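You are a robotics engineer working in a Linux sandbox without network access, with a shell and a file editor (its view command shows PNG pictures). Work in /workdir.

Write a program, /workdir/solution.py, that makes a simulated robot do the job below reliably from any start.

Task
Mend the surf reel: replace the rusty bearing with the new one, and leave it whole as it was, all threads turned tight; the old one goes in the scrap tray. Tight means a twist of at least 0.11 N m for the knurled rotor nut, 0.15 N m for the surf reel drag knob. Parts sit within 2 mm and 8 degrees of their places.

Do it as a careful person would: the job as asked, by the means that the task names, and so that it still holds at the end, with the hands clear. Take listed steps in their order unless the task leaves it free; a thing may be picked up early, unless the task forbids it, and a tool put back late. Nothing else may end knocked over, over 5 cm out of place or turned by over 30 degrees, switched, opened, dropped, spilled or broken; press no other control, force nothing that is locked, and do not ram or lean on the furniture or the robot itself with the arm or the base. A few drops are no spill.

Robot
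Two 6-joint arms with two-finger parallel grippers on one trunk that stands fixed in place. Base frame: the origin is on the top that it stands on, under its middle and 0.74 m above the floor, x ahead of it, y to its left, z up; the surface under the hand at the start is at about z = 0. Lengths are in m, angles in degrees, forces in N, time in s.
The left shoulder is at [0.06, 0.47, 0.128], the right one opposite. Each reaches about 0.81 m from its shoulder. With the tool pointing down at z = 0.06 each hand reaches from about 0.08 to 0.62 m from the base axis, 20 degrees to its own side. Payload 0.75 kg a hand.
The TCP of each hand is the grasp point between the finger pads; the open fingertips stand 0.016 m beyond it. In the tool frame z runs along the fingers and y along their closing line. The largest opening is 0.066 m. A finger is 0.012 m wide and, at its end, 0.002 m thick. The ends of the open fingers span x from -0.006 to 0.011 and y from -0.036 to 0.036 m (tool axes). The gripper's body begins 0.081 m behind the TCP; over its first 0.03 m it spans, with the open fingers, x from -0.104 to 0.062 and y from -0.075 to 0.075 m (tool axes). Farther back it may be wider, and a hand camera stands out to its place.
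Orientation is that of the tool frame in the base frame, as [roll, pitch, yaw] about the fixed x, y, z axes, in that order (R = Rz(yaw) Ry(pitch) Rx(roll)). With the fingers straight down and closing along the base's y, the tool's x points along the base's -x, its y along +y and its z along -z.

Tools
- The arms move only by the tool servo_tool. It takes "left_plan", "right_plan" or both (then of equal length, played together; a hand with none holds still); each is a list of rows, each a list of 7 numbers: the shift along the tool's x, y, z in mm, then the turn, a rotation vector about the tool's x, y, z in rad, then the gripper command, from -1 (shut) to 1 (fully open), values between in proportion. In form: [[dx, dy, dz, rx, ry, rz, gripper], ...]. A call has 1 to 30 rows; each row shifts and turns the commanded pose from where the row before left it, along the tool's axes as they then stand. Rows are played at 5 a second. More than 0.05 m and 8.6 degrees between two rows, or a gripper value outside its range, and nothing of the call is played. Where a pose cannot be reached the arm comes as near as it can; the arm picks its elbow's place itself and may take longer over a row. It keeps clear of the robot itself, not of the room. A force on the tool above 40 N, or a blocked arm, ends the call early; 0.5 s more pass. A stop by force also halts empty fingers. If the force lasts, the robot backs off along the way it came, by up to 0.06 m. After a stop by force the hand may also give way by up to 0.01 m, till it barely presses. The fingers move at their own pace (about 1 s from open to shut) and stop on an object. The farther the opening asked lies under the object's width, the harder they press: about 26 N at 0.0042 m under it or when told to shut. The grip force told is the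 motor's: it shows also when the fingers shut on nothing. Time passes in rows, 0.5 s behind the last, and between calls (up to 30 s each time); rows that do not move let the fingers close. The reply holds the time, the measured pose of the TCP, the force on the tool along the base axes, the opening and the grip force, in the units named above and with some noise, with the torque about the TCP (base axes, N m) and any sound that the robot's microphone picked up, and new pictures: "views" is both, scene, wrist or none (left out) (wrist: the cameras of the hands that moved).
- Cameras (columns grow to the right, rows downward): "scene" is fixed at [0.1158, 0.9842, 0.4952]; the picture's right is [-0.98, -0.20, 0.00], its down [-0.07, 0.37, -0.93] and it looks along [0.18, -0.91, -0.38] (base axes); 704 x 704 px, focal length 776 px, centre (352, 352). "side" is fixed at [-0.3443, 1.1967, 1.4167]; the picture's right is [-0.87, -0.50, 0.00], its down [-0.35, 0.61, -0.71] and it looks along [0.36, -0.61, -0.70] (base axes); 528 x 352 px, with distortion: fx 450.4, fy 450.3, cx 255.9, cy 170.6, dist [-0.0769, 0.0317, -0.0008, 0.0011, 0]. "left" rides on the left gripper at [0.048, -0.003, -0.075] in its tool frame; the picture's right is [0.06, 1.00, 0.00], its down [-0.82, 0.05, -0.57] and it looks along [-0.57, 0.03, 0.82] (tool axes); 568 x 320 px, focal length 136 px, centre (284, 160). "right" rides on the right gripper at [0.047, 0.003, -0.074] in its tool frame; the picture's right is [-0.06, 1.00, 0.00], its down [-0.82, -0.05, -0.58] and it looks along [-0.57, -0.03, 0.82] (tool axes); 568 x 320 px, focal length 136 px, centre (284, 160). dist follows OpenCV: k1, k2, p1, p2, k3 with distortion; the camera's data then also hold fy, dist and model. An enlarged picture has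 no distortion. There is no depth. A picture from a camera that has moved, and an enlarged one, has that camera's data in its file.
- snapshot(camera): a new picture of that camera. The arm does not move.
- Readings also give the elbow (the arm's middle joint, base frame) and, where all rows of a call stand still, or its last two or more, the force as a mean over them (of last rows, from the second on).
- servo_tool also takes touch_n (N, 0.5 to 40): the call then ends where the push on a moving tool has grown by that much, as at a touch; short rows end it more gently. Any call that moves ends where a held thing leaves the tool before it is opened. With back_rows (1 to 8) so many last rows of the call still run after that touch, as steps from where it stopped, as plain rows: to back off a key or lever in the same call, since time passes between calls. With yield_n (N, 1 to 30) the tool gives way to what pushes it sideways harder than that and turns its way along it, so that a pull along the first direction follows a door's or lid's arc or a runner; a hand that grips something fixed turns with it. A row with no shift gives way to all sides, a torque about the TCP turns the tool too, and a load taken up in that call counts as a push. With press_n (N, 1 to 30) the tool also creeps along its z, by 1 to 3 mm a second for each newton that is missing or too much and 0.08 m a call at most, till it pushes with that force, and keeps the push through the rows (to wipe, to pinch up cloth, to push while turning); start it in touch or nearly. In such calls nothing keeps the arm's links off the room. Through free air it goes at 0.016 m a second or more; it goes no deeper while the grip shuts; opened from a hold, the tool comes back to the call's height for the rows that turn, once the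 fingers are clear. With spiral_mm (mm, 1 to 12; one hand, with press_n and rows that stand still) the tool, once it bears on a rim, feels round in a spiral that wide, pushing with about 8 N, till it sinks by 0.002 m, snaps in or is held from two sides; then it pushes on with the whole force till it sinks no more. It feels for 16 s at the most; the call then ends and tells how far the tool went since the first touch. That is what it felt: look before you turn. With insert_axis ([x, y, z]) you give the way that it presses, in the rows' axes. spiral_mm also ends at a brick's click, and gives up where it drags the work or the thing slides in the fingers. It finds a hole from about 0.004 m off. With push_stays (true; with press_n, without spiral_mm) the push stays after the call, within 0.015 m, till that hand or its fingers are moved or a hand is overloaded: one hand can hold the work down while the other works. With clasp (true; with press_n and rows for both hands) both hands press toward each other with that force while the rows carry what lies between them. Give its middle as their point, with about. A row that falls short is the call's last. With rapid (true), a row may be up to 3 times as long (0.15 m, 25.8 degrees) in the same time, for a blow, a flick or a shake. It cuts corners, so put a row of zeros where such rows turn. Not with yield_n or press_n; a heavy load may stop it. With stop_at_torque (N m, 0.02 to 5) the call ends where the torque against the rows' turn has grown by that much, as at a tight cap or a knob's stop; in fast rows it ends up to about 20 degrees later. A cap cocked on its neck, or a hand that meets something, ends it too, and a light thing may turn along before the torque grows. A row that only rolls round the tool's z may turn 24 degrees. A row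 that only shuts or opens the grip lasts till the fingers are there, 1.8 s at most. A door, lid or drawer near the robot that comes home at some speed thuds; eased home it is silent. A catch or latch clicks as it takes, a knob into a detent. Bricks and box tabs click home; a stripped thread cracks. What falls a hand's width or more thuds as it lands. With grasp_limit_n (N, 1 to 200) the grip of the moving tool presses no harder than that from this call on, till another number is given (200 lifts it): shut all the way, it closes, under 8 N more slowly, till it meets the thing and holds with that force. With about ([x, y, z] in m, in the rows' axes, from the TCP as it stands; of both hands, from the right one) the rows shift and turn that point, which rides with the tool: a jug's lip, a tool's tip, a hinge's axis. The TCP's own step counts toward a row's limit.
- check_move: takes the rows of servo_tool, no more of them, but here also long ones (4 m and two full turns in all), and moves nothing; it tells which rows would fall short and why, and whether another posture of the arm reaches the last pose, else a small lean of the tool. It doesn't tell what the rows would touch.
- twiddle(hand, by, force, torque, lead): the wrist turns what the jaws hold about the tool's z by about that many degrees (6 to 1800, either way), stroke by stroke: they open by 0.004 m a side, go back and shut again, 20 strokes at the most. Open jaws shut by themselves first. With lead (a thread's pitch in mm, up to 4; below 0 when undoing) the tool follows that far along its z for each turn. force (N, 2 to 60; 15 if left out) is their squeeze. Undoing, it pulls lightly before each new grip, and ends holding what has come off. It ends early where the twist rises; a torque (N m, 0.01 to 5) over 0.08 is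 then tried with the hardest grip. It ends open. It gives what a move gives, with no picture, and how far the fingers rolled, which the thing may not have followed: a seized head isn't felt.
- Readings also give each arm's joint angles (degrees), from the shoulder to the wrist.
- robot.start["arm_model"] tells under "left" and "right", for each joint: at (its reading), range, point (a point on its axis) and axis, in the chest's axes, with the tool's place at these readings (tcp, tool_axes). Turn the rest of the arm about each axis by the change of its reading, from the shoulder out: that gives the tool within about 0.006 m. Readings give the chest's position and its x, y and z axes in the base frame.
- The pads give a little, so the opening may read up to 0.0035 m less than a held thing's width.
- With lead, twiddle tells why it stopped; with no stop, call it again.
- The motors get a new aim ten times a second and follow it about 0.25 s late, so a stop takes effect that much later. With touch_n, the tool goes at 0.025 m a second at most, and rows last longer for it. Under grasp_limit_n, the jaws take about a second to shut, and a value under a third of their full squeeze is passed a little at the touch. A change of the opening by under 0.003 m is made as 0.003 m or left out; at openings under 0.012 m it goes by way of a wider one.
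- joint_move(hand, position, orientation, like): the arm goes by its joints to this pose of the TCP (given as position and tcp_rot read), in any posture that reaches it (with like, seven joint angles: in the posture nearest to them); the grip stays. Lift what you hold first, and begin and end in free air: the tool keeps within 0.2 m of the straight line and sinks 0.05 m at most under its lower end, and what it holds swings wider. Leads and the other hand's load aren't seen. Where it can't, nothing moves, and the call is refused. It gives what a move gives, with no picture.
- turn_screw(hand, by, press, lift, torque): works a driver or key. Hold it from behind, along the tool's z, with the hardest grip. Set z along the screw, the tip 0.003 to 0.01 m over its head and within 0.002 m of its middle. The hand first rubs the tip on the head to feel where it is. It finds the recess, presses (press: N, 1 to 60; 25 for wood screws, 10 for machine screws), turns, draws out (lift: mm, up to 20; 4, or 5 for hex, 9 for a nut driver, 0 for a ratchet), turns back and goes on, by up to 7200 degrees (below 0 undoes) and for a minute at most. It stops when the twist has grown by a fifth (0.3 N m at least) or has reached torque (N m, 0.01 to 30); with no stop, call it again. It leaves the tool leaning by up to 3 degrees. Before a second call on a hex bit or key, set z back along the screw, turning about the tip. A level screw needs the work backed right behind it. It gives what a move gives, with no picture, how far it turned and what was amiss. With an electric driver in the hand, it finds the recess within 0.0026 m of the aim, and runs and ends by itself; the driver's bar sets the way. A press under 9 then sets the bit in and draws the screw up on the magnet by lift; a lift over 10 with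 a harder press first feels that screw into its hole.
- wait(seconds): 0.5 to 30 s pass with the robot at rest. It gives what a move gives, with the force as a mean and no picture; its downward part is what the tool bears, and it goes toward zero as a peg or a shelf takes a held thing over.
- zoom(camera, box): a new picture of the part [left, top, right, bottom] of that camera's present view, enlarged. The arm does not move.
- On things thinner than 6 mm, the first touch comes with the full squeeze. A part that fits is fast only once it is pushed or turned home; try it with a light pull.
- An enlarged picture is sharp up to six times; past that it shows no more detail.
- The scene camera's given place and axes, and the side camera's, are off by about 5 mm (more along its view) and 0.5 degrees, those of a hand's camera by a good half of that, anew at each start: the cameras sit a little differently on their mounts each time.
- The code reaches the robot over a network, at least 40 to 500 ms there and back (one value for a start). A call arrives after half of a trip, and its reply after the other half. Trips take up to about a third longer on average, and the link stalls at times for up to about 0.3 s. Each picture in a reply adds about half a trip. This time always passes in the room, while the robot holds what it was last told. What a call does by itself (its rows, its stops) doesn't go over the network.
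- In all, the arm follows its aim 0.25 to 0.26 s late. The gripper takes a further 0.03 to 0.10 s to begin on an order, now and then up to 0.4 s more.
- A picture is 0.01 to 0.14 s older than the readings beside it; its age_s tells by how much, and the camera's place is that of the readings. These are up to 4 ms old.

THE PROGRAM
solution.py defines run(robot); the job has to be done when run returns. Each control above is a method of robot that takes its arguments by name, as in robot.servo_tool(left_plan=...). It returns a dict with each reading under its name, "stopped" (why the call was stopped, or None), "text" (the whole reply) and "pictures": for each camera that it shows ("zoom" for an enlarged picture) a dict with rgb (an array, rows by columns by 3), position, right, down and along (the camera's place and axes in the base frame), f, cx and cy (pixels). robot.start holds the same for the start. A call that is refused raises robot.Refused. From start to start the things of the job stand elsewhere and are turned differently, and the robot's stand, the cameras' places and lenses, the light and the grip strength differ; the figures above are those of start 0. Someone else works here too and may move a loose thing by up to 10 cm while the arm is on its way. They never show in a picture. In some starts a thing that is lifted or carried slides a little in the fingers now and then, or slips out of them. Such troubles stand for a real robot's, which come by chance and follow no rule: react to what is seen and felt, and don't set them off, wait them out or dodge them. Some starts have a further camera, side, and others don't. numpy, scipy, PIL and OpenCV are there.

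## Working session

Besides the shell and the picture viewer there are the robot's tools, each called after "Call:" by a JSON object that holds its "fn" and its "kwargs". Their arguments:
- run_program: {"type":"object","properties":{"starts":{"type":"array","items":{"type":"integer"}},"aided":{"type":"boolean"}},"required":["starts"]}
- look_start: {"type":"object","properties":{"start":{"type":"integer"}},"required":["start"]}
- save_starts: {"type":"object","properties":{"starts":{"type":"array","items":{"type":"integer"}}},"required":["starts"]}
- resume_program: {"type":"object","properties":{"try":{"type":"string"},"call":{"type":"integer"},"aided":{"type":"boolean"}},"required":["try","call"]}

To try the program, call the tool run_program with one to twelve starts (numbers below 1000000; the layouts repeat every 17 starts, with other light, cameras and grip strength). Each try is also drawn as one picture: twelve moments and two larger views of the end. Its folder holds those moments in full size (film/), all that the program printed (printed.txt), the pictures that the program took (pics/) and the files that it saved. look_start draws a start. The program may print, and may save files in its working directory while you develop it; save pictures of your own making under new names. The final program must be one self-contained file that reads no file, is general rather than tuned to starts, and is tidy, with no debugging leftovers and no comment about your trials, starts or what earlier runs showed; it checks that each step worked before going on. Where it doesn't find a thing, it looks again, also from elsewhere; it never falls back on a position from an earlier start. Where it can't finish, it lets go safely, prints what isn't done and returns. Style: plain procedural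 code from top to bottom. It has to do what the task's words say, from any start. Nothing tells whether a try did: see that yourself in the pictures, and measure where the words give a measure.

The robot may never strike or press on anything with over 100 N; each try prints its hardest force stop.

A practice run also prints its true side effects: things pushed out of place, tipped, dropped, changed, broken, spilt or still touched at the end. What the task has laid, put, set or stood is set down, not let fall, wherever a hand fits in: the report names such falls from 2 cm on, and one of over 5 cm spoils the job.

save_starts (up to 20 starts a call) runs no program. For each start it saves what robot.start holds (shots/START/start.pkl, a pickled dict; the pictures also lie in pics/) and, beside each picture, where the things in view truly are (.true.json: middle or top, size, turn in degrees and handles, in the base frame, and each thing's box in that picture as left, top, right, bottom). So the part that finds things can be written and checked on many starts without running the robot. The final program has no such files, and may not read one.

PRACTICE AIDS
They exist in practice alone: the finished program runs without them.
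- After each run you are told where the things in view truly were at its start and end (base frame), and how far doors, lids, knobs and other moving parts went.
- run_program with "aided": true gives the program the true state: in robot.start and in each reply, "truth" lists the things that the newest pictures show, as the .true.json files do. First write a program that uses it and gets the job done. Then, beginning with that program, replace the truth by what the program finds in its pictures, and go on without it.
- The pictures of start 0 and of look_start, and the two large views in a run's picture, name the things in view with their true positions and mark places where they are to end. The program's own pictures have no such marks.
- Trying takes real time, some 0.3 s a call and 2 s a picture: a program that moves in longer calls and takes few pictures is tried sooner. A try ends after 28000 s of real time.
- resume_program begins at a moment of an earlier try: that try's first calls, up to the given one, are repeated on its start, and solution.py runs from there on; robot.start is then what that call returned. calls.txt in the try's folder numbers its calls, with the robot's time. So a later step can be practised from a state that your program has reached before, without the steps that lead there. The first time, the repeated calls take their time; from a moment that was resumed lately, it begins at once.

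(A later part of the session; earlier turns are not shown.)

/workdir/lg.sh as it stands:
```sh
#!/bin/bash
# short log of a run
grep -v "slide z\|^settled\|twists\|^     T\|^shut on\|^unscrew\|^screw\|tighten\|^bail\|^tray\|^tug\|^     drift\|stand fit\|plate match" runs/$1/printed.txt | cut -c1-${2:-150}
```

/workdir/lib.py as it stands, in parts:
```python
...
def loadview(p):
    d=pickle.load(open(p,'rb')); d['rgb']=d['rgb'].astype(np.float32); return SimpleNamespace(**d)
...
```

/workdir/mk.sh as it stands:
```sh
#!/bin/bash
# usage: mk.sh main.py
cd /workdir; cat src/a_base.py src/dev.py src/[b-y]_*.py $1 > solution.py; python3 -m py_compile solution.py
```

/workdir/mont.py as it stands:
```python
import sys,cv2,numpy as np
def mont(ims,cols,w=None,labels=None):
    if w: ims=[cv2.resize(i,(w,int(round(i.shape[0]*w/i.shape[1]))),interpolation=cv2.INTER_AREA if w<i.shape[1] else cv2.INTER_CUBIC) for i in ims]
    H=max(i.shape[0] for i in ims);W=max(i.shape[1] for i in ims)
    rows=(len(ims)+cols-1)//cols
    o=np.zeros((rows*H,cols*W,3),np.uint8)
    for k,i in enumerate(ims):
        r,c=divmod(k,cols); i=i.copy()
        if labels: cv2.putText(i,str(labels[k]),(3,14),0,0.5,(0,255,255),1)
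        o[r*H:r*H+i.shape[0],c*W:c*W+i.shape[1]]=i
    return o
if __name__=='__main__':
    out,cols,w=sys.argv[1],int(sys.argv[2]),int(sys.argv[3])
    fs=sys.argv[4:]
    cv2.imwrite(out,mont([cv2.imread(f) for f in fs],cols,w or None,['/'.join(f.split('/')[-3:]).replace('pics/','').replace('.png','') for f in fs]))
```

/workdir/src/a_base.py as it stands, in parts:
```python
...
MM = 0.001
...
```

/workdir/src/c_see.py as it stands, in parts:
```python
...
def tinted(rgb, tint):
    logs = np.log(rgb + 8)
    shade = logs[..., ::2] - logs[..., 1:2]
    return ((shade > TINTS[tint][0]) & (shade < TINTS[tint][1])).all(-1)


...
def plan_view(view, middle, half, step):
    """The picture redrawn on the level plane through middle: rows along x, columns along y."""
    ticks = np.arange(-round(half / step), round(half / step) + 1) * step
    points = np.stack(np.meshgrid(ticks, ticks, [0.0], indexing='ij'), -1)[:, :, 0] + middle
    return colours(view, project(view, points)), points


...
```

Call:
{"fn": "run_program", "kwargs": {"starts": [14], "aided": true}}

```text
start 14: the program ran to its end; ended at 428 s after 287 calls; force stops 0; side effects: none; picture: runs/038_start14/film.png
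truly, at the start (base frame, m): new bearing middle [0.11, -0.193, 0.005], turned 26.0 degrees; reel rotor middle [0.175, 0.02, 0.114], turned -90.0 degrees; surf reel spool middle [0.19, 0.02, 0.141], turned -90.0 degrees; surf reel drag knob middle [0.19, 0.02, 0.169], turned -90.0 degrees; scrap top [0.19, 0.21, 0.004], turned -90.0 degrees; leaflet middle [0.402, 0.313, 0.133], turned -93.0 degrees; scrap tray middle [0.19, 0.21, 0.012], turned -90.0 degrees
truly, at the end (base frame, m): new bearing middle [0.11, -0.193, 0.005], turned 26.0 degrees; reel rotor middle [0.175, 0.02, 0.114], turned -90.0 degrees; surf reel spool middle [0.19, 0.02, 0.141], turned -119.0 degrees; surf reel drag knob middle [0.19, 0.02, 0.169], turned -58.0 degrees; scrap top [0.19, 0.21, 0.004], turned -90.0 degrees; scrap tray middle [0.19, 0.21, 0.012], turned -90.0 degrees; leaflet middle [0.402, 0.313, 0.133], turned -93.0 degrees; yellow ferrule cap middle [0.245, 0.76, 0.009], turned 90.0 degrees
n drag knob t 356.1 p [181.6  14.8 187.5] tilt [-0.3 -0.6] yaw -269.3 F [-1.5, -3.4, 0.6] T [-0.04, 0.01, 0.0] w 0.0059 32.9  []
      twists [0.01, 0.05]
screw 1349 t 359.6 p [182.9  13.3 187.2] tilt [-0.5 -0.7] yaw 3.4 F [-1.8, -6.3, -0.1] T [0.12, 0.08, 0.05] w 0.0059 33.2  []
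      twists [0.03]
   tighten 1361: -0.000 drag 0.030 z 187.2
      twists [0.05]
   tighten 1373: 0.020 drag 0.030 z 187.2
      twists [0.02]
   tighten 1385: -0.010 drag 0.030 z 187.2
      twists [0.06]
   tighten 1397: 0.030 drag 0.030 z 187.2
      twists [0.05]
   tighten 1409: 0.020 drag 0.030 z 187.1
      twists [0.02]
   tighten 1421: -0.010 drag 0.030 z 187.2
      twists [0.03]
   tighten 1433: -0.000 drag 0.030 z 187.2
settled 0 [-0.7 -0.4  1.1] [ 0.3 -0.4 -0. ]
shut on drag knob t 371.9 p [181.5  14.7 186.2] tilt [-0.5 -0.5] yaw -261.0 F [-1.5, -2.3, -0.2] T [0.07, -0.02, -0.03] w 0.0059 33.5  []
      twists [0.02]
   tighten 1445: -0.010 drag 0.030 z 186.2
      twists [0.02]
   tighten 1457: -0.010 drag 0.030 z 186.2
      twists [0.02]
   tighten 1469: -0.010 drag 0.030 z 186.2
      twists [0.04]
   tighten 1481: 0.010 drag 0.030 z 186.2
      twists [0.05]
   tighten 1493: 0.020 drag 0.030 z 186.1
      twists [0.07]
   tighten 1505: 0.040 drag 0.030 z 186.2
      twists [0.06]
   tighten 1517: 0.030 drag 0.030 z 186.2
      twists [0.06]
   tighten 1528: 0.030 drag 0.030 z 186.0
      twists [0.13]
      twists [0.05, 0.04, 0.08]
   tighten 1540: 0.027 drag 0.030 z 186.1
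      twists [0.23]
      twists [0.1, 0.03, 0.09]
   tighten 1551: 0.043 drag 0.030 z 185.9
      twists [0.37]
      twists [0.15, 0.12, 0.12]
   tighten 1561: 0.100 drag 0.030 z 185.9
      twists [0.36]
      twists [0.15, 0.17, 0.1]
   tighten 1562: 0.110 drag 0.030 z 185.9
      twists [0.41]
      twists [0.26, 0.17, 0.18]
   tighten 1564: 0.173 drag 0.030 z 185.9
      twists [0.44]
      twists [0.23, 0.22, 0.16]
   tighten 1565: 0.173 drag 0.030 z 186.1
      twists [0.48]
      twists [0.27, 0.23, 0.19]
   tighten 1567: 0.200 drag 0.030 z 186.1
      twists [0.44]
      twists [0.29, 0.23, 0.17]
   tighten 1568: 0.200 drag 0.030 z 186.1
      twists [0.46]
      twists [0.32, 0.27, 0.24]
   tighten 1570: 0.247 drag 0.030 z 186.1
settled 1 [-0.9 -0.5 -0. ] [-0.4  0.4  0.3]
     drift [ 0.7  1.2  0.2 -0.1 -0.1 -0. ]
measure drag knob 21 like 0.87 share 0.62 [182.1  13.5 159.2] 0.0
SEATED drag knob [  0.1707  -0.2843 159.1657] 159.56972715484727 -53.68649637248159 1569.5755574050306
```

```bash
cd /workdir && ./lg.sh 038_start14; grep drift runs/038_start14/printed.txt | head -30; grep "^tug" runs/038_start14/printed.txt | cut -c1-120
```

```text
mount right [-2.1  2.1  3.1] [-0.12 -0.05  0.3 ] 0.82
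mount right [-2.1  2.1  3.1] [-0.14 -0.03  0.3 ] 0.89
mount right [-2.1  2.1  3.1] [-0.14 -0.04  0.34] 0.84
reel 4 [0.91 0.08] [0.1725 0.02   0.164 ]
offsets right [ 0.48  0.27 -0.07 -1.39  1.35 -0.11]
stand [0.1814 0.0144 0.    ] 7.2147939892614685 right [ 0.68 -1.42  2.98 -1.35 -0.07  0.23]
no new bearing 9 0.08
measure new bearing 10 like 1.00 share 0.95 [ 127.2 -207.7   -0.9] 0.0
measure drag knob 17 like 0.91 share 0.67 [181.9  13.8 159.6] 0.0
NOT settled [0.5 0.2 2.2] [ 0.3 -0.4  0.2]
NOT settled [-0.4  1.6  0.9] [ 0.4 -0.5  0.3]
NOT settled [-0.3 -0.6 -2.7] [-0.2 -0.3  0.5]
SET DOWN drag knob right [ 0.24 -0.1   0.  ]
measure drag knob 18 like 0.87 share 0.62 [238.5 -99.3  -1.3] 0.0
PICK drag knob right [ 0.2385 -0.0993 -0.0013] -30.749541096676317 0 0.015561102272985398
measure drag knob 19 like 0.84 share 0.65 [237.9 -98.7   0.3] 0.0
measure drag knob 20 like 0.28 share 0.29 [179.1  14.3 179.3] 0.0
hold drag knob [-0.2 -0.5 30.2] expected [ 0.7 -1.9 29.6] tilt 0.0
above drag knob [0. 0. 0.] [ -0.0705   0.002  169.7668]
gate drag knob [ -0.0595   1.194  165.563 ]
down drag knob [  0.7508  -1.8058 165.7528]
NOT settled [ 0.9 -0.3  1.7] [-0.2  0.3 -0.3]
measure drag knob 21 like 0.87 share 0.62 [182.1  13.5 159.2] 0.0
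SEATED drag knob [  0.1707  -0.2843 159.1657] 159.56972715484727 -53.68649637248159 1569.5755574050306
     drift [-0.1 -0.2 -0.3  0.1  0.1 -0. ]
     drift [-0.1 -0.4 -0.   0.   0.   0. ]
     drift [ 0.  -0.6 -0.5 -0.   0.1  0.1]
     drift [ 0.7  0.4 -0.1 -0.1 -0.1 -0. ]
     drift [-0.2  1.6  0.2  0.1 -0.1  0. ]
     drift [ 0.6  0.7  0.  -0.  -0.  -0. ]
     drift [ 0.8  1.   0.1 -0.1 -0.1  0.1]
     drift [ 0.6  1.  -0.2 -0.  -0.1 -0. ]
     drift [-1.1  1.5  0.1  0.1 -0.1 -0. ]
     drift [-1.   1.5  0.2  0.1 -0.1 -0. ]
     drift [-0.2  1.6  0.1  0.1 -0.1  0. ]
     drift [ 0.4  1.3 -0.1 -0.1 -0.1  0. ]
     drift [ 0.8  0.5 -0.  -0.  -0.1  0. ]
     drift [ 0.4  0.1  0.1 -0.   0.   0. ]
     drift [-0.6 -0.   0.   0.   0.   0. ]
     drift [-0.5  0.3  0.3  0.1 -0.   0. ]
     drift [ 1.   1.  -0.  -0.  -0.1  0.1]
     drift [-0.4 -0.1 -0.1  0.1 -0.   0. ]
     drift [-0.5  0.2 -0.1  0.1  0.   0.1]
     drift [ 0.7  1.  -0.7 -0.  -0.1  0. ]
     drift [ 0.7  1.2  0.2 -0.1 -0.1 -0. ]
tug t 190.1 p [180.4  11.9 195.7] tilt [-0.6 -1. ] yaw -119.7 F [-2.9, -7.6, -2.4] T [0.0, -0.03, -0.03] w 0.0059 33.0  
tug t 203.4 p [181.3  14.4 200. ] tilt [-0.5 -0.5] yaw -119.5 F [-1.3, -4.3, -1.9] T [0.09, 0.0, -0.04] w 0.0059 32.9  [
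tug t 273.3 p [182.9  13.1 195.9] tilt [-0.4 -1.3] yaw -23.0 F [-0.8, -5.6, -8.5] T [0.18, 0.01, 0.01] w 0.0059 32.9  []
```

```bash
cd /workdir && sed -i "/log('     drift'/d" src/c_see.py && cat >> src/dev.py <<'E'
import builtins
_out = open('log.txt', 'w')
def log(*a):
    builtins.print(*a, file=_out, flush=True)
def print(*a):
    log(*a); builtins.print(*a, flush=True)
E
sed -i 's#runs/$1/printed.txt#runs/$1/log.txt#' lg.sh && ./mk.sh empty.py
```

```text
(no output)
```

Call:
{"fn": "run_program", "kwargs": {"starts": [0,11,14,1,2,4,5,6,7,9], "aided": true}}

```text
start 0: the program ran to its end; ended at 754 s after 387 calls; force stops 0; side effects: sr bearing is still touched; picture: runs/039_start0/film.png
truly, at the start (base frame, m): new bearing middle [0.229, -0.115, 0.005], turned 141.0 degrees; reel rotor middle [0.225, 0.02, 0.114], turned -90.0 degrees; surf reel spool middle [0.24, 0.02, 0.141], turned -90.0 degrees; surf reel drag knob middle [0.24, 0.02, 0.169], turned -90.0 degrees; scrap top [0.24, 0.21, 0.004], turned -90.0 degrees; scrap tray middle [0.24, 0.21, 0.012], turned -90.0 degrees; leaflet middle [0.529, 0.33, 0.133], turned -96.0 degrees
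truly, at the end (base frame, m): new bearing middle [0.222, -0.132, 0.235], turned 142.0 degrees; reel rotor middle [0.364, 0.322, 0.032], turned -158.0 degrees; red shim washer middle [0.168, 0.173, 0.002], turned -176.0 degrees; surf reel spool middle [0.337, 0.116, 0.024], turned 67.0 degrees; knurled rotor nut middle [0.338, 0.207, 0.005], turned -33.0 degrees; surf reel drag knob middle [0.146, 0.104, 0.009], turned -12.0 degrees; rusty bearing middle [0.239, 0.207, 0.009], turned -177.0 degrees; scrap top [0.24, 0.21, 0.004], turned -90.0 degrees; leaflet middle [0.529, 0.33, 0.133], turned -96.0 degrees; scrap tray middle [0.24, 0.21, 0.012], turned -90.0 degrees; yellow ferrule cap middle [0.295, 0.76, 0.009], turned 90.0 degrees
Trying again: the arm fell short
Giving up: there is no room on the table for the new bearing. Not done: put on the new bearing, put on the rotor, put on the rotor nut, square up the rotor, put on the shim washer, put on the spool, put on the drag knob.
While clearing the hand: there is no room on the table for the new bearing
While clearing the hand: there is no room on the table for the new bearing
While clearing the hand: there is no room on the table for the new bearing

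start 11: the program ran to its end; ended at 1614 s after 1202 calls; force stops 0; side effects: none; picture: runs/039_start11/film.png
truly, at the start (base frame, m): new bearing middle [0.225, -0.113, 0.005], turned 90.0 degrees; reel rotor middle [0.275, -0.03, 0.114], turned -90.0 degrees; surf reel spool middle [0.29, -0.03, 0.141], turned -90.0 degrees; surf reel drag knob middle [0.29, -0.03, 0.169], turned -90.0 degrees; scrap top [0.29, 0.16, 0.004], turned -90.0 degrees; scrap tray middle [0.29, 0.16, 0.012], turned -90.0 degrees; leaflet middle [0.458, 0.364, 0.133], turned -92.0 degrees
truly, at the end (base frame, m): new bearing middle [0.29, -0.03, 0.086], turned -18.0 degrees; reel rotor middle [0.275, -0.027, 0.114], turned -99.0 degrees; surf reel spool middle [0.291, -0.03, 0.141], turned -173.0 degrees; surf reel drag knob middle [0.29, -0.03, 0.169], turned 137.0 degrees; rusty bearing middle [0.285, 0.168, 0.009], turned -178.0 degrees; scrap top [0.29, 0.159, 0.004], turned -90.0 degrees; leaflet middle [0.458, 0.364, 0.133], turned -92.0 degrees; yellow ferrule cap middle [0.345, 0.71, 0.009], turned 90.0 degrees; winding check middle [0.245, 0.71, 0.005], turned -90.0 degrees; scrap tray middle [0.29, 0.159, 0.012], turned -90.0 degrees
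Trying again: the rotor is not where it was
Trying again: the drag knob has slid in the fingers
The reel is mended.

start 14: the program ran to its end; ended at 634 s after 391 calls; force stops 0; side effects: none; picture: runs/039_start14/film.png
truly, at the start (base frame, m): new bearing middle [0.11, -0.193, 0.005], turned 26.0 degrees; reel rotor middle [0.175, 0.02, 0.114], turned -90.0 degrees; surf reel spool middle [0.19, 0.02, 0.141], turned -90.0 degrees; surf reel drag knob middle [0.19, 0.02, 0.169], turned -90.0 degrees; scrap top [0.19, 0.21, 0.004], turned -90.0 degrees; leaflet middle [0.402, 0.313, 0.133], turned -93.0 degrees; scrap tray middle [0.19, 0.21, 0.012], turned -90.0 degrees
truly, at the end (base frame, m): new bearing middle [0.11, -0.193, 0.005], turned 26.0 degrees; reel rotor middle [0.447, -0.206, 0.032], turned 85.0 degrees; red shim washer middle [0.272, -0.152, 0.002], turned -142.0 degrees; surf reel spool middle [0.343, -0.114, 0.024], turned -97.0 degrees; knurled rotor nut middle [0.325, -0.192, 0.005], turned 46.0 degrees; surf reel drag knob middle [0.262, -0.08, 0.009], turned 83.0 degrees; rusty bearing middle [0.273, -0.243, 0.005], turned -96.0 degrees; scrap top [0.19, 0.21, 0.004], turned -90.0 degrees; leaflet middle [0.402, 0.313, 0.133], turned -93.0 degrees; scrap tray middle [0.19, 0.21, 0.012], turned -90.0 degrees; yellow ferrule cap middle [0.245, 0.76, 0.009], turned 90.0 degrees
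Trying again: the fingers did not close on the drag knob
Giving up: there is no room on the table for the rusty bearing. Not done: scrap the rusty bearing, put on the new bearing, put on the rotor, put on the rotor nut, square up the rotor, put on the shim washer, put on the spool, put on the drag knob.

start 1: the program ran to its end; ended at 646 s after 307 calls; force stops 0; side effects: none; picture: runs/039_start1/film.png
truly, at the start (base frame, m): new bearing middle [0.482, -0.169, 0.005], turned 61.0 degrees; reel rotor middle [0.275, -0.18, 0.114], turned -90.0 degrees; surf reel spool middle [0.29, -0.18, 0.141], turned -90.0 degrees; surf reel drag knob middle [0.29, -0.18, 0.169], turned -90.0 degrees; scrap top [0.29, 0.01, 0.004], turned -90.0 degrees; yellow ferrule cap middle [0.345, 0.56, 0.009], turned 90.0 degrees; winding check middle [0.245, 0.56, 0.005], turned -90.0 degrees; tapered fore grip middle [0.375, 0.63, 0.017], turned -90.0 degrees; red lock nut middle [0.245, 0.63, 0.007], turned 90.0 degrees; reel seat middle [0.375, 0.7, 0.037], turned -90.0 degrees; scrap tray middle [0.29, 0.01, 0.012], turned -90.0 degrees
truly, at the end (base frame, m): new bearing middle [0.482, -0.169, 0.005], turned 61.0 degrees; reel rotor middle [0.275, -0.18, 0.114], turned -90.0 degrees; red shim washer middle [0.29, -0.18, 0.139], turned -89.0 degrees; surf reel spool middle [0.306, -0.258, 0.03], turned 10.0 degrees; knurled rotor nut middle [0.29, -0.18, 0.129], turned -90.0 degrees; surf reel drag knob middle [0.17, -0.148, 0.009], turned -46.0 degrees; scrap top [0.29, 0.01, 0.004], turned -90.0 degrees; yellow ferrule cap middle [0.345, 0.56, 0.009], turned 90.0 degrees; winding check middle [0.245, 0.56, 0.005], turned -90.0 degrees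; tapered fore grip middle [0.375, 0.63, 0.017], turned -90.0 degrees; red lock nut middle [0.245, 0.63, 0.007], turned 90.0 degrees; reel seat middle [0.375, 0.7, 0.037], turned -90.0 degrees
Trying again: stopped in row 3 (right hand): the held thing left the tool; the commanded pose is now the measured one
Giving up: the spool is not to be found. Not done: take off the spool, take off the shim washer, take off the rotor nut, take off the rotor, scrap the rusty bearing, put on the new bearing, put on the rotor, put on the rotor nut, square up the rotor, put on the shim washer, put on the spool, put on the drag knob.

start 2: the program ran to its end; ended at 1720 s after 1365 calls; force stops 0; side effects: none; picture: runs/039_start2/film.png
truly, at the start (base frame, m): new bearing middle [0.253, -0.124, 0.005], turned 154.0 degrees; reel rotor middle [0.225, 0.02, 0.114], turned -90.0 degrees; surf reel spool middle [0.24, 0.02, 0.141], turned -90.0 degrees; surf reel drag knob middle [0.24, 0.02, 0.169], turned -90.0 degrees; scrap top [0.24, 0.21, 0.004], turned -90.0 degrees; scrap tray middle [0.24, 0.21, 0.012], turned -90.0 degrees; leaflet middle [0.496, 0.337, 0.133], turned -93.0 degrees
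truly, at the end (base frame, m): new bearing middle [0.24, 0.02, 0.086], turned 136.0 degrees; reel rotor middle [0.225, 0.021, 0.114], turned -90.0 degrees; surf reel spool middle [0.24, 0.019, 0.141], turned 54.0 degrees; surf reel drag knob middle [0.24, 0.02, 0.169], turned 67.0 degrees; rusty bearing middle [0.239, 0.211, 0.009], turned -177.0 degrees; scrap top [0.24, 0.21, 0.004], turned -90.0 degrees; leaflet middle [0.496, 0.337, 0.133], turned -93.0 degrees; scrap tray middle [0.24, 0.21, 0.012], turned -90.0 degrees
Trying again: the fingers did not close on the drag knob
Trying again: the drag knob does not sit as it did
The reel is mended.

start 4: the program ran to its end; ended at 1159 s after 890 calls; force stops 0; side effects: none; picture: runs/039_start4/film.png
truly, at the start (base frame, m): new bearing middle [0.34, 0.004, 0.005], turned -77.0 degrees; reel rotor middle [0.275, -0.08, 0.114], turned -90.0 degrees; surf reel spool middle [0.29, -0.08, 0.141], turned -90.0 degrees; surf reel drag knob middle [0.29, -0.08, 0.169], turned -90.0 degrees; scrap top [0.29, 0.11, 0.004], turned -90.0 degrees; scrap tray middle [0.29, 0.11, 0.012], turned -90.0 degrees; leaflet middle [0.589, 0.15, 0.133], turned -95.0 degrees
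truly, at the end (base frame, m): new bearing middle [0.29, -0.08, 0.086], turned -78.0 degrees; reel rotor middle [0.276, -0.075, 0.114], turned -110.0 degrees; surf reel spool middle [0.289, -0.08, 0.141], turned -166.0 degrees; surf reel drag knob middle [0.29, -0.08, 0.169], turned 149.0 degrees; rusty bearing middle [0.29, 0.108, 0.009], turned -91.0 degrees; scrap top [0.29, 0.111, 0.004], turned -90.0 degrees; yellow ferrule cap middle [0.345, 0.66, 0.009], turned 90.0 degrees; winding check middle [0.245, 0.66, 0.005], turned -90.0 degrees; tapered fore grip middle [0.375, 0.73, 0.017], turned -90.0 degrees; red lock nut middle [0.245, 0.73, 0.007], turned 90.0 degrees
The reel is mended.

start 5: the program ran to its end; ended at 630 s after 394 calls; force stops 0; side effects: sr bearing is still touched; picture: runs/039_start5/film.png
truly, at the start (base frame, m): new bearing middle [0.367, -0.12, 0.005], turned -133.0 degrees; reel rotor middle [0.225, 0.02, 0.114], turned -90.0 degrees; surf reel spool middle [0.24, 0.02, 0.141], turned -90.0 degrees; surf reel drag knob middle [0.24, 0.02, 0.169], turned -90.0 degrees; scrap top [0.24, 0.21, 0.004], turned -90.0 degrees; leaflet middle [0.513, 0.241, 0.133], turned -73.0 degrees; scrap tray middle [0.24, 0.21, 0.012], turned -90.0 degrees
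truly, at the end (base frame, m): new bearing middle [0.369, -0.121, 0.233], turned -133.0 degrees; reel rotor middle [0.246, 0.355, 0.032], turned -88.0 degrees; red shim washer middle [0.102, 0.184, 0.002], turned -80.0 degrees; surf reel spool middle [0.148, 0.104, 0.024], turned 168.0 degrees; knurled rotor nut middle [0.319, 0.189, 0.005], turned -34.0 degrees; surf reel drag knob middle [0.333, 0.116, 0.009], turned 76.0 degrees; rusty bearing middle [0.243, 0.212, 0.009], turned -180.0 degrees; scrap top [0.24, 0.21, 0.004], turned -90.0 degrees; leaflet middle [0.513, 0.241, 0.133], turned -73.0 degrees; scrap tray middle [0.24, 0.21, 0.012], turned -90.0 degrees; yellow ferrule cap middle [0.295, 0.76, 0.009], turned 90.0 degrees
Trying again: stopped in row 7 (left hand): the held thing left the tool; the commanded pose is now the measured one
Giving up: there is no room on the table for the new bearing. Not done: put on the new bearing, put on the rotor, put on the rotor nut, square up the rotor, put on the shim washer, put on the spool, put on the drag knob.
While clearing the hand: there is no room on the table for the new bearing
While clearing the hand: there is no room on the table for the new bearing
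While clearing the hand: there is no room on the table for the new bearing

start 6: the program ran to its end; ended at 1596 s after 1026 calls; force stops 0; side effects: none; picture: runs/039_start6/film.png
truly, at the start (base frame, m): new bearing middle [0.116, -0.021, 0.005], turned 87.0 degrees; reel rotor middle [0.275, -0.08, 0.114], turned -90.0 degrees; surf reel spool middle [0.29, -0.08, 0.141], turned -90.0 degrees; surf reel drag knob middle [0.29, -0.08, 0.169], turned -90.0 degrees; scrap top [0.29, 0.11, 0.004], turned -90.0 degrees; yellow ferrule cap middle [0.345, 0.66, 0.009], turned 90.0 degrees; winding check middle [0.245, 0.66, 0.005], turned -90.0 degrees; tapered fore grip middle [0.375, 0.73, 0.017], turned -90.0 degrees; red lock nut middle [0.245, 0.73, 0.007], turned 90.0 degrees; scrap tray middle [0.29, 0.11, 0.012], turned -90.0 degrees
truly, at the end (base frame, m): new bearing middle [0.29, -0.079, 0.086], turned 154.0 degrees; reel rotor middle [0.275, -0.081, 0.114], turned -90.0 degrees; surf reel spool middle [0.29, -0.08, 0.141], turned 177.0 degrees; surf reel drag knob middle [0.29, -0.08, 0.169], turned 129.0 degrees; rusty bearing middle [0.29, 0.111, 0.009], turned -91.0 degrees; scrap top [0.29, 0.111, 0.004], turned -90.0 degrees; yellow ferrule cap middle [0.345, 0.66, 0.009], turned 90.0 degrees; winding check middle [0.245, 0.66, 0.005], turned -90.0 degrees; tapered fore grip middle [0.375, 0.73, 0.017], turned -90.0 degrees; red lock nut middle [0.245, 0.73, 0.007], turned 90.0 degrees
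Trying again: the new bearing is not where it was
Trying again: the rotor sits askew in the fingers
The reel is mended.

start 7: the program ran to its end; ended at 374 s after 155 calls; force stops 0; side effects: none; picture: runs/039_start7/film.png
truly, at the start (base frame, m): new bearing middle [0.425, -0.065, 0.005], turned 69.0 degrees; reel rotor middle [0.275, 0.02, 0.114], turned -90.0 degrees; surf reel spool middle [0.29, 0.02, 0.141], turned -90.0 degrees; surf reel drag knob middle [0.29, 0.02, 0.169], turned -90.0 degrees; scrap top [0.29, 0.21, 0.004], turned -90.0 degrees; scrap tray middle [0.29, 0.21, 0.012], turned -90.0 degrees; leaflet middle [0.508, 0.323, 0.133], turned -104.0 degrees
truly, at the end (base frame, m): new bearing middle [0.425, -0.065, 0.005], turned 69.0 degrees; reel rotor middle [0.275, 0.02, 0.114], turned -90.0 degrees; surf reel spool middle [0.29, 0.02, 0.141], turned -90.0 degrees; surf reel drag knob middle [0.29, 0.02, 0.169], turned -90.0 degrees; scrap top [0.29, 0.21, 0.004], turned -90.0 degrees; leaflet middle [0.508, 0.323, 0.133], turned -104.0 degrees; scrap tray middle [0.29, 0.21, 0.012], turned -90.0 degrees
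Giving up: the scrap tray is not to be found. Not done: look round, take off the drag knob, take off the spool, take off the shim washer, take off the rotor nut, take off the rotor, scrap the rusty bearing, put on the new bearing, put on the rotor, put on the rotor nut, square up the rotor, put on the shim washer, put on the spool, put on the drag knob.

start 9: the program ran to its end; ended at 2075 s after 1229 calls; force stops 0; side effects: none; picture: runs/039_start9/film.png
truly, at the start (base frame, m): new bearing middle [0.3, -0.123, 0.005], turned 138.0 degrees; reel rotor middle [0.275, 0.02, 0.114], turned -90.0 degrees; surf reel spool middle [0.29, 0.02, 0.141], turned -90.0 degrees; surf reel drag knob middle [0.29, 0.02, 0.169], turned -90.0 degrees; scrap top [0.29, 0.21, 0.004], turned -90.0 degrees; scrap tray middle [0.29, 0.21, 0.012], turned -90.0 degrees; leaflet middle [0.61, 0.223, 0.133], turned -86.0 degrees
truly, at the end (base frame, m): new bearing middle [0.29, 0.02, 0.086], turned -120.0 degrees; reel rotor middle [0.285, 0.034, 0.114], turned -158.0 degrees; surf reel spool middle [0.29, 0.019, 0.141], turned 56.0 degrees; surf reel drag knob middle [0.29, 0.02, 0.169], turned 132.0 degrees; rusty bearing middle [0.289, 0.207, 0.009], turned -180.0 degrees; scrap top [0.29, 0.21, 0.004], turned -90.0 degrees; scrap tray middle [0.29, 0.21, 0.012], turned -90.0 degrees; yellow ferrule cap middle [0.345, 0.76, 0.009], turned 90.0 degrees; winding check middle [0.245, 0.76, 0.005], turned -90.0 degrees
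Trying again: the new bearing is not where it was
Trying again: the fingers did not close on the drag knob
The reel is mended.
```

```bash
cd /workdir && for s in 9 4 11; do echo "--- $s"; grep "^===\|T reel rotor" runs/039_start$s/log.txt | tail -14 | cut -c1-90; done; ./lg.sh 039_start9 | sed -n '/put on the rotor nut/,$p' | grep -v "NOT settled"
```

```text
--- 9
=== put on the rotor   t=1021 real=846 view=43
     T reel rotor [0.401, 0.232, 0.032] -90.0 0
=== put on the rotor nut   t=1117 real=901 view=48
     T reel rotor [0.284, 0.034, 0.115] -156.0 1
=== square up the rotor   t=1337 real=1056 view=51
     T reel rotor [0.285, 0.034, 0.114] -158.0 0
=== put on the shim washer   t=1342 real=1061 view=53
     T reel rotor [0.285, 0.034, 0.114] -158.0 0
=== put on the spool   t=1423 real=1131 view=56
     T reel rotor [0.285, 0.034, 0.114] -158.0 0
=== put on the drag knob   t=1493 real=1181 view=59
     T reel rotor [0.285, 0.034, 0.114] -158.0 0
=== end   t=2065 real=1703 view=69
     T reel rotor [0.285, 0.034, 0.114] -158.0 0
--- 4
=== put on the rotor   t=586 real=590 view=33
     T reel rotor [0.437, -0.259, 0.032] -91.0 0
=== put on the rotor nut   t=650 real=640 view=38
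     T reel rotor [0.276, -0.075, 0.114] -110.0 0
=== square up the rotor   t=821 real=766 view=41
     T reel rotor [0.276, -0.075, 0.114] -110.0 0
=== put on the shim washer   t=822 real=768 view=43
     T reel rotor [0.276, -0.075, 0.114] -110.0 0
=== put on the spool   t=884 real=820 view=47
     T reel rotor [0.276, -0.075, 0.114] -110.0 0
=== put on the drag knob   t=941 real=855 view=50
     T reel rotor [0.276, -0.075, 0.114] -110.0 0
=== end   t=1152 real=1029 view=53
     T reel rotor [0.276, -0.075, 0.114] -110.0 0
--- 11
=== put on the rotor   t=854 real=780 view=65
     T reel rotor [0.435, -0.3, 0.032] -87.0 0
=== put on the rotor nut   t=933 real=832 view=72
     T reel rotor [0.275, -0.027, 0.114] -99.0 0
=== square up the rotor   t=1149 real=961 view=78
     T reel rotor [0.275, -0.027, 0.114] -99.0 0
=== put on the shim washer   t=1152 real=963 view=80
     T reel rotor [0.275, -0.027, 0.114] -99.0 0
=== put on the spool   t=1220 real=1018 view=84
     T reel rotor [0.275, -0.027, 0.114] -99.0 0
=== put on the drag knob   t=1270 real=1049 view=87
     T reel rotor [0.275, -0.027, 0.114] -99.0 0
=== end   t=1606 real=1368 view=97
     T reel rotor [0.275, -0.027, 0.114] -99.0 0
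=== put on the rotor nut   t=1117 real=901 view=48
PICK rotor nut left [ 0.1382  0.0203 -0.0003] 270 0 0.02040055191016186
measure rotor nut 49 like 0.94 share 0.92 [138.3  20.3  -0.2] 0.0
measure rotor nut 50 like 0.94 share 0.83 [289.6  16.6 181.1] -1.1
hold rotor nut [-1.3  0.1 17.1] expected [-1.3 -1.  17.4] tilt -1.1
above rotor nut [0. 0. 0.] [ -0.1972  -0.1898 141.328 ]
gate rotor nut [  0.3096   0.4115 133.0793]
down rotor nut [  0.0624   1.3506 133.3349]
measure rotor nut 51 like 0.81 share 0.69 [290.9  18.3 124.4] 0.0
SEATED rotor nut [  0.3555  -0.0148 124.3822] 124.25433417760469 None 2285.7006082107864
=== square up the rotor   t=1337 real=1056 view=51
measure rotor 52 like 0.65 share 0.96 [291.5  18.8  81.7] 0.0
SEATED rotor [ 0.9744  0.5204 81.6555] 82.28199797336252 21.0 0
=== put on the shim washer   t=1342 real=1061 view=53
PICK shim washer left [0.3688 0.1403 0.0002] 330 0 0.011921322272391448
measure shim washer 54 like 0.99 share 0.67 [369.  140.2   0.3] 0.0
measure shim washer 55 like 0.93 share 0.69 [291.7  20.3 179.5] -0.4
hold shim washer [ 3.5 -0.  17.3] expected [ 3.  -2.1 17.6] tilt -0.4
above shim washer [0. 0. 0.] [  0.1379   0.1895 169.3961]
gate shim washer [  0.8648   1.3881 161.3295]
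down shim washer [  0.3736   1.6489 156.8112]
measure shim washer 56 like 0.49 share 0.66 [290.9  18.5 137.1] 0.0
SEATED shim washer [  0.3249   0.1853 137.0727] 136.87848696586897 None 0
=== put on the spool   t=1423 real=1131 view=56
PICK spool left [ 0.2025  0.1591 -0.0007] 225 0 0.01994176315376267
measure spool 57 like 0.99 share 0.99 [202.6 158.7  -0.2] 0.0
measure spool 58 like 0.98 share 0.89 [292.9  17.9 183. ] -0.6
hold spool [ 2.8 -0.1 52.4] expected [ 3.  -0.8 52.3] tilt -0.6
above spool [0. 0. 0.] [  0.0874   0.5572 144.5952]
gate spool [ -0.5797  -0.2905 140.009 ]
down spool [  1.18    -1.8275 119.186 ]
measure spool 59 like 1.00 share 0.95 [290.2  18.1 117.7] 0.0
SEATED spool [ -0.312   -0.1719 117.6942] 117.6339727315043 None 0
=== put on the drag knob   t=1493 real=1181 view=59
PICK drag knob left [ 0.1806  0.0769 -0.001 ] 126.07040575791314 0 0.009455609264220642
measure drag knob 60 like 0.99 share 0.67 [180.6  76.7  -0.3] 0.0
measure drag knob 61 like 0.42 share 0.35 [293.4  16.4 184.4] 0.0
hold drag knob [ 0.3  0.4 28.8] expected [ 0.8 -0.3 28.8] tilt 0.0
measure drag knob 62 like 0.41 share 0.33 [289.3  17.4 179. ] 0.0
hold drag knob [ 0.4  0.4 28.8] expected [ 0.3  0.4 28.8] tilt 0.0
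above drag knob [0. 0. 0.] [ -0.1733   0.0726 169.1209]
gate drag knob [  0.0527  -1.09   165.0255]
measure drag knob 63 like 0.45 share 0.40 [292.3  18.2 172.8] 0.0
hold drag knob [ 1.1  0.3 28.6] expected [ 0.4  0.4 28.8] tilt 0.0
above drag knob [1. 0. 0.] [  1.2471   0.0821 169.5281]
gate drag knob [  1.6406  -2.7272 165.2478]
measure drag knob 64 like 0.46 share 0.42 [290.6  17.4 171.2] 0.0
hold drag knob [ 0.9  0.4 28.5] expected [ 1.1  0.3 28.6] tilt 0.0
above drag knob [0. 1. 0.] [ -0.0563   0.7817 169.4415]
gate drag knob [  0.5867   0.6173 165.1396]
measure drag knob 65 like 0.47 share 0.33 [292.3  18.9 169.9] 0.0
hold drag knob [ 0.9  0.5 28.5] expected [ 0.9  0.4 28.5] tilt 0.0
above drag knob [-1.  0.  0.] [ -0.9257   0.2506 171.5867]
gate drag knob [ -1.5504  -2.4196 165.2929]
measure drag knob 66 like 0.47 share 0.35 [288.3  17.6 169.4] 0.0
hold drag knob [ 1.   0.4 28.6] expected [ 0.9  0.5 28.5] tilt 0.0
above drag knob [-0. -1.  0.] [ -0.5254  -0.4793 168.4804]
gate drag knob [ -0.8224  -0.244  165.2768]
measure drag knob 67 like 0.47 share 0.31 [290.3  17.8 169.2] 0.0
hold drag knob [ 0.9  0.4 28.7] expected [ 1.   0.4 28.6] tilt 0.0
above drag knob [1.8 0.  0. ] [  2.0229   0.0828 169.9922]
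gate drag knob [  0.789   -0.043  164.5957]
down drag knob [ -0.9507   1.3066 164.1029]
Trying again: the fingers did not close on the drag knob
measure drag knob 68 like 0.87 share 0.69 [291.5  18.6 161.7] 0.0
measure drag knob 69 like 0.94 share 0.73 [291.1  19.3 162.4] 0.0
SEATED drag knob [  0.5026   0.9508 162.3794] 160.57254508805724 -53.10430372213066 1603.4960477813702
The reel is mended.
=== end   t=2065 real=1703 view=69
```

```bash
cd /workdir && python3 mont.py v/m.png 4 400 runs/039_start0/map.png runs/039_start5/map.png runs/039_start14/map.png runs/039_start7/map.png; grep "^stand\|^tray\|^offsets" runs/039_start7/log.txt | grep -v "stand fit"; ls runs/039_start7/views | head -30 | tr '\n' ' '
```

```text
offsets right [-1.54 -0.5   0.48  2.77  1.11  0.19]
offsets left [-0.57  0.01 -0.05  1.62  0.12 -0.01]
stand [0.2887 0.0187 0.    ] -0.3958395540344335 left [-0.58 -0.28  0.27  1.8   0.17  0.01]
001.pkl 002.pkl 003.pkl 004.pkl 005.pkl 006.pkl 007.pkl 008.pkl 009.pkl 010.pkl 011.pkl 012.pkl 013.pkl 014.pkl 015.pkl 016.pkl 017.pkl 018.pkl 019.pkl 020.pkl 021.pkl 022.pkl 023.pkl 024.pkl 025.pkl 026.pkl 027.pkl 028.pkl 029.pkl 030.pkl 
```

View /workdir/v/m.png

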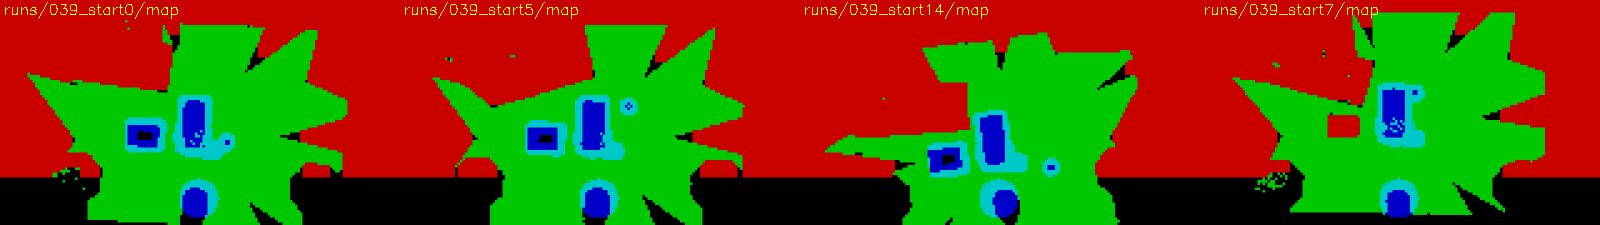

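```bash
cd /workdir && grep "^===\|T reel rotor" runs/039_start9/log.txt | head -14 | cut -c1-80; echo; ./lg.sh 039_start14 | sed -n '/=== scrap/,$p' | cut -c1-130 | head -14; echo; for s in 14 2 9; do grep -B6 "did not close" runs/039_start$s/log.txt | cut -c1-150; done; echo; grep -B7 -A12 "Trying again" runs/039_start5/log.txt | cut -c1-170; grep -B3 "Trying again" runs/039_start0/log.txt | cut -c1-420
```

```text
=== find the reel   t=0 real=0 view=0
=== look round   t=69 real=72 view=8
     T reel rotor [0.275, 0.02, 0.114] -90.0 0
=== take off the drag knob   t=102 real=117 view=18
     T reel rotor [0.275, 0.02, 0.114] -90.0 0
=== take off the spool   t=272 real=302 view=20
     T reel rotor [0.275, 0.02, 0.114] -90.0 0
=== take off the shim washer   t=332 real=357 view=22
     T reel rotor [0.275, 0.02, 0.114] -90.0 0
=== take off the rotor nut   t=385 real=408 view=24
     T reel rotor [0.275, 0.02, 0.114] -90.0 0
=== take off the rotor   t=558 real=538 view=26
     T reel rotor [0.284, 0.034, 0.114] -158.0 0
=== scrap the rusty bearing   t=621 real=585 view=30

=== scrap the rusty bearing   t=553 real=539 view=29
measure rusty bearing 30 like 0.41 share 0.72 [180.8  14.3  82. ] 0.0
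Giving up: there is no room on the table for the rusty bearing. Not done: scrap the rusty bearing, put on the new bearing, put on 
=== end   t=605 real=584 view=30
SET DOWN rusty bearing right [ 0.26 -0.25  0.  ]
measure rusty bearing 31 like 0.84 share 0.92 [ 259.7 -251.    -4. ] 0.0

unscrew 459 t 158.9 p [180.9  13.  188.3] tilt [ 0.1 -0.9] yaw -119.8 F [0.1, -1.8, 0.4] T [0.32, -0.1, -0.05] w 0.0059 32.7  []
NOT settled [ 0.7 -0.2 -2. ] [0.1 0.1 0.3]
shut on drag knob t 168.8 p [181.3  13.7 191.6] tilt [ 0.1 -0.3] yaw 60.5 F [1.6, 5.3, 0.2] T [0.03, -0.03, 0.02] w 0.0059 32.9  []
unscrew 279 t 171.1 p [180.9  13.  192.4] tilt [ 0.2 -0.4] yaw -119.7 F [1.0, 1.0, 0.1] T [0.22, -0.08, -0.02] w 0.0059 32.8  []
NOT settled [0.9 1.  4.7] [ 0.8 -0.1  0.4]
shut on drag knob t 180.6 p [181.   13.4 186.7] tilt [-0.2 -0.8] yaw 60.7 F [-0.9, -0.7, 0.0] T [0.19, 0.11, -0.05] w 0.038 32.6  []
Trying again: the fingers did not close on the drag knob
settled 2 [-0.2 -0.3  0.4] [-0.2  0.  -0.6]
shut on drag knob t 1183.1 p [240.1  24.5 191.7] tilt [ 0.1 -0. ] yaw -52.8 F [1.3, -5.0, 0.3] T [0.05, 0.05, -0.05] w 0.006 32.2  []
      twists [0.05, 0.01]
screw 678 t 1186.9 p [238.9  25.6 191.1] tilt [0. 0.] yaw -232.2 F [-0.3, 3.0, -0.2] T [-0.13, -0.09, 0.01] w 0.006 31.9  []
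NOT settled [ 0.6 -1.5  3.9] [-0.2  0.  -0.9]
shut on drag knob t 1195.7 p [239.5  25.4 186.2] tilt [-0.1  0.1] yaw -52.7 F [1.3, -0.1, 5.8] T [0.02, 0.07, -0.03] w 0.0378 31.8  []
Trying again: the fingers did not close on the drag knob
NOT settled [ 0.4 -1.5  2.1] [-0.3 -0.5 -0.6]
shut on drag knob t 1792.7 p [290.9  19.5 187.6] tilt [-0.7  0.3] yaw -48.0 F [-2.1, 4.2, 2.7] T [-0.06, -0.08, 0.0] w 0.0059 33.2  []
      twists [0.04, 0.0]
screw 854 t 1797.6 p [291.3  18.4 187.1] tilt [-0.6  0.2] yaw -227.6 F [0.6, -0.8, 3.5] T [0.2, 0.08, 0.0] w 0.0059 33.4  []
settled 4 [-0.3 -0.1  0.3] [ 0.  -0.5 -0.2]
shut on drag knob t 1808.8 p [291.8  18.2 189.3] tilt [-0.5 -0. ] yaw -47.8 F [-2.8, 5.2, 0.2] T [0.03, -0.09, 0.04] w 0.0314 33.4  []
Trying again: the fingers did not close on the drag knob

settled 0 [-0.4  0.5 -0.1] [ 0.1 -0.1 -0.2]
measure shim washer 25 like 0.43 share 0.69 [240.8  23.8 137.2] 0.0
settled 1 [ 0.  -0.2 -0.2] [-0.   0.  -0.2]
settled 2 [-0.1  0.1  0.6] [-0.  -0.1  0.4]
shut on shim washer t 302.8 p [240.3  19.1 154.8] tilt [ 0.  -0.1] yaw -90.8 F [0.8, -0.6, -0.7] T [0.0, 0.02, 0.02] w 0.0177 31.3  []
SET DOWN shim washer left [0.15 0.19 0.  ]
STOPPED t 308.7 p [148.5 183.7 251. ] tilt [ 0.  -0.7] yaw -90.0 F [0.9, -1.3, 1.3] T [0.07, 0.05, 0.0] w 0.0 24.1 stopped in row 7 (left hand): the held thing left the t
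Trying again: stopped in row 7 (left hand): the held thing left the tool; the commanded pose is now the measured one
measure shim washer 26 like 0.90 share 0.89 [102.7 189.   -0.7] 0.0
=== take off the rotor nut   t=314 real=330 view=26
     T new bearing [0.367, -0.12, 0.005] -133.0 0
     T reel rotor [0.225, 0.02, 0.114] -90.0 0
     T red shim washer [0.102, 0.184, 0.002] -80.0 0
     T surf reel spool [0.148, 0.104, 0.024] 168.0 0
     T knurled rotor nut [0.24, 0.02, 0.129] -90.0 0
     T surf reel drag knob [0.333, 0.116, 0.009] 76.0 0
     T scrap tray [0.24, 0.21, 0.012] -90.0 0
settled 1 [-1.1 -0.3  1.8] [-0.1 -0.1  0.5]
measure rotor nut 27 like 0.81 share 0.79 [240.5  23.8 124.4] 0.0
settled 4 [-0.1 -0.2  2. ] [-0.2  0.1 -0.2]
tug t 512.5 p [244.4  21.9 154.8] tilt [-0.6  0.6] yaw -262.6 F [1.0, -0.8, -2.5] T [-0.05, -0.03, -0.01] w 0.0236 26.1  []
SET DOWN rotor nut left [0.34 0.21 0.  ]
STOPPED t 524.0 p [304.5 129.1 332.5] tilt [-2.2  2.1] yaw -65.7 F [1.9, -3.1, 2.5] T [-0.04, -0.03, -0.03] w 0.0236 25.8  ['left hand out of reach, approached as far as the arm can: row 27 (row 27: joint 5 at its end (1 is at the shoulder); short by 0.003 m and 3.0 degrees)']
Trying again: the arm fell short
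```

```bash
cd /workdir && cat lib.py | head -30; cat > t.py <<'E'
exec(open('lib.py').read())
ims=[]
for n in (9,10,11,12,13,14,15,16):
    v=loadview('039_start7',n)
    rgb,points=plan_view(v,np.array([0.29,0.21,0.02]),0.1,1*MM)
    red=tinted(rgb,'red')
    if np.isfinite(rgb).mean()>0.6:
        lg=np.log(rgb+8); print(n,rgb[100,100],rgb[100,60],rgb[48,100], (lg[100,100,::2]-lg[100,100,1]).round(2))
        ims+= [np.nan_to_num(rgb)[...,::-1].astype(np.uint8), np.dstack([red*255]*3).astype(np.uint8)]
cv2.imwrite('v/m.png',np.hstack(ims))
E
python3 t.py
```

```text
# offline access to the library
import glob
for f in ['src/a_base.py','src/dev.py']+sorted(glob.glob('/workdir/src/[b-y]_*.py')):
    exec(compile(open('/workdir/'+f if not f.startswith('/') else f).read(),f,'exec'))
def loadview(p):
    d=pickle.load(open(p,'rb')); d['rgb']=d['rgb'].astype(np.float32); return SimpleNamespace(**d)
def picview(p):
    return SimpleNamespace(rgb=np.asarray(p['rgb'],np.float32),pose=camera_pose(p),f=p['f'],centre=np.array([p['cx'],p['cy']])-.5)
def bgr(v,s=1):
    return cv2.resize(np.ascontiguousarray(np.clip(np.nan_to_num(v[:,:,::-1]),0,255).astype(np.uint8)),None,fx=s,fy=s,interpolation=cv2.INTER_CUBIC)Traceback (most recent call last):
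  File "/workdir/t.py", line 4, in <module>
    v=loadview('039_start7',n)
TypeError: loadview() takes 1 positional argument but 2 were given
```

```bash
cd /workdir && cat >> lib.py <<'E'
def V(run,n): return loadview('/workdir/runs/%s/views/%03d.pkl'%(run,n))
def log(*a): builtins.print(*a)
print=builtins.print
E
sed -i "s/loadview('039_start7',n)/V('039_start7',n)/" t.py; python3 t.py;  grep -B14 "did not close" runs/039_start9/log.txt | cut -c1-150
```

```text
9 [176.5     83.4531  70.8594] [180.2031  96.3281  83.875 ] [143.0938 103.25    74.625 ] [ 0.7  -0.15]
11 [39.0547 33.0547 28.    ] [41.457  34.     28.1348] [133.1426  97.7012  69.5312] [ 0.14 -0.13]
12 [189.      77.9688  63.9707] [186.5625  86.7812  73.5   ] [149.7598 108.666   75.7812] [ 0.83 -0.18]
15 [150.5     59.9922  48.7422] [158.4062  70.2471  59.2471] [129.7031  94.8125  65.375 ] [ 0.85 -0.18]
16 [52.     44.0791 36.7979] [122.6455  66.0957  56.4395] [36.7041 29.7715 25.5166] [ 0.14 -0.15]
NOT settled [-1.4 -0.  -2.1] [ 0.4  0.3 -0.5]
shut on drag knob t 1760.3 p [291.8  18.4 192.5] tilt [ 0.3 -0.1] yaw -47.9 F [3.3, -5.9, 0.8] T [-0.05, 0.03, -0.02] w 0.0059 32.7  []
      twists [0.0, 0.05]
screw 495 t 1765.2 p [290.4  19.8 191.9] tilt [0.1 0.2] yaw -227.5 F [1.7, -2.4, -0.5] T [0.08, 0.09, 0.05] w 0.0059 32.7  []
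settled 3 [ 0.3 -0.1  0.3] [-0.   0.1 -0.6]
shut on drag knob t 1775.5 p [292.3  17.5 193.6] tilt [ 0.5 -0.5] yaw -48.0 F [1.8, -3.9, -0.3] T [0.03, 0.01, 0.02] w 0.0059 32.6  []
      twists [0.08, 0.03]
screw 675 t 1780.6 p [289.4  20.8 193.4] tilt [0.1 0.2] yaw -227.6 F [-1.4, 3.6, 1.5] T [0.27, 0.16, 0.03] w 0.0059 33.2  []
NOT settled [ 0.4 -1.5  2.1] [-0.3 -0.5 -0.6]
shut on drag knob t 1792.7 p [290.9  19.5 187.6] tilt [-0.7  0.3] yaw -48.0 F [-2.1, 4.2, 2.7] T [-0.06, -0.08, 0.0] w 0.0059 33.2  []
      twists [0.04, 0.0]
screw 854 t 1797.6 p [291.3  18.4 187.1] tilt [-0.6  0.2] yaw -227.6 F [0.6, -0.8, 3.5] T [0.2, 0.08, 0.0] w 0.0059 33.4  []
settled 4 [-0.3 -0.1  0.3] [ 0.  -0.5 -0.2]
shut on drag knob t 1808.8 p [291.8  18.2 189.3] tilt [-0.5 -0. ] yaw -47.8 F [-2.8, 5.2, 0.2] T [0.03, -0.09, 0.04] w 0.0314 33.4  []
Trying again: the fingers did not close on the drag knob
```

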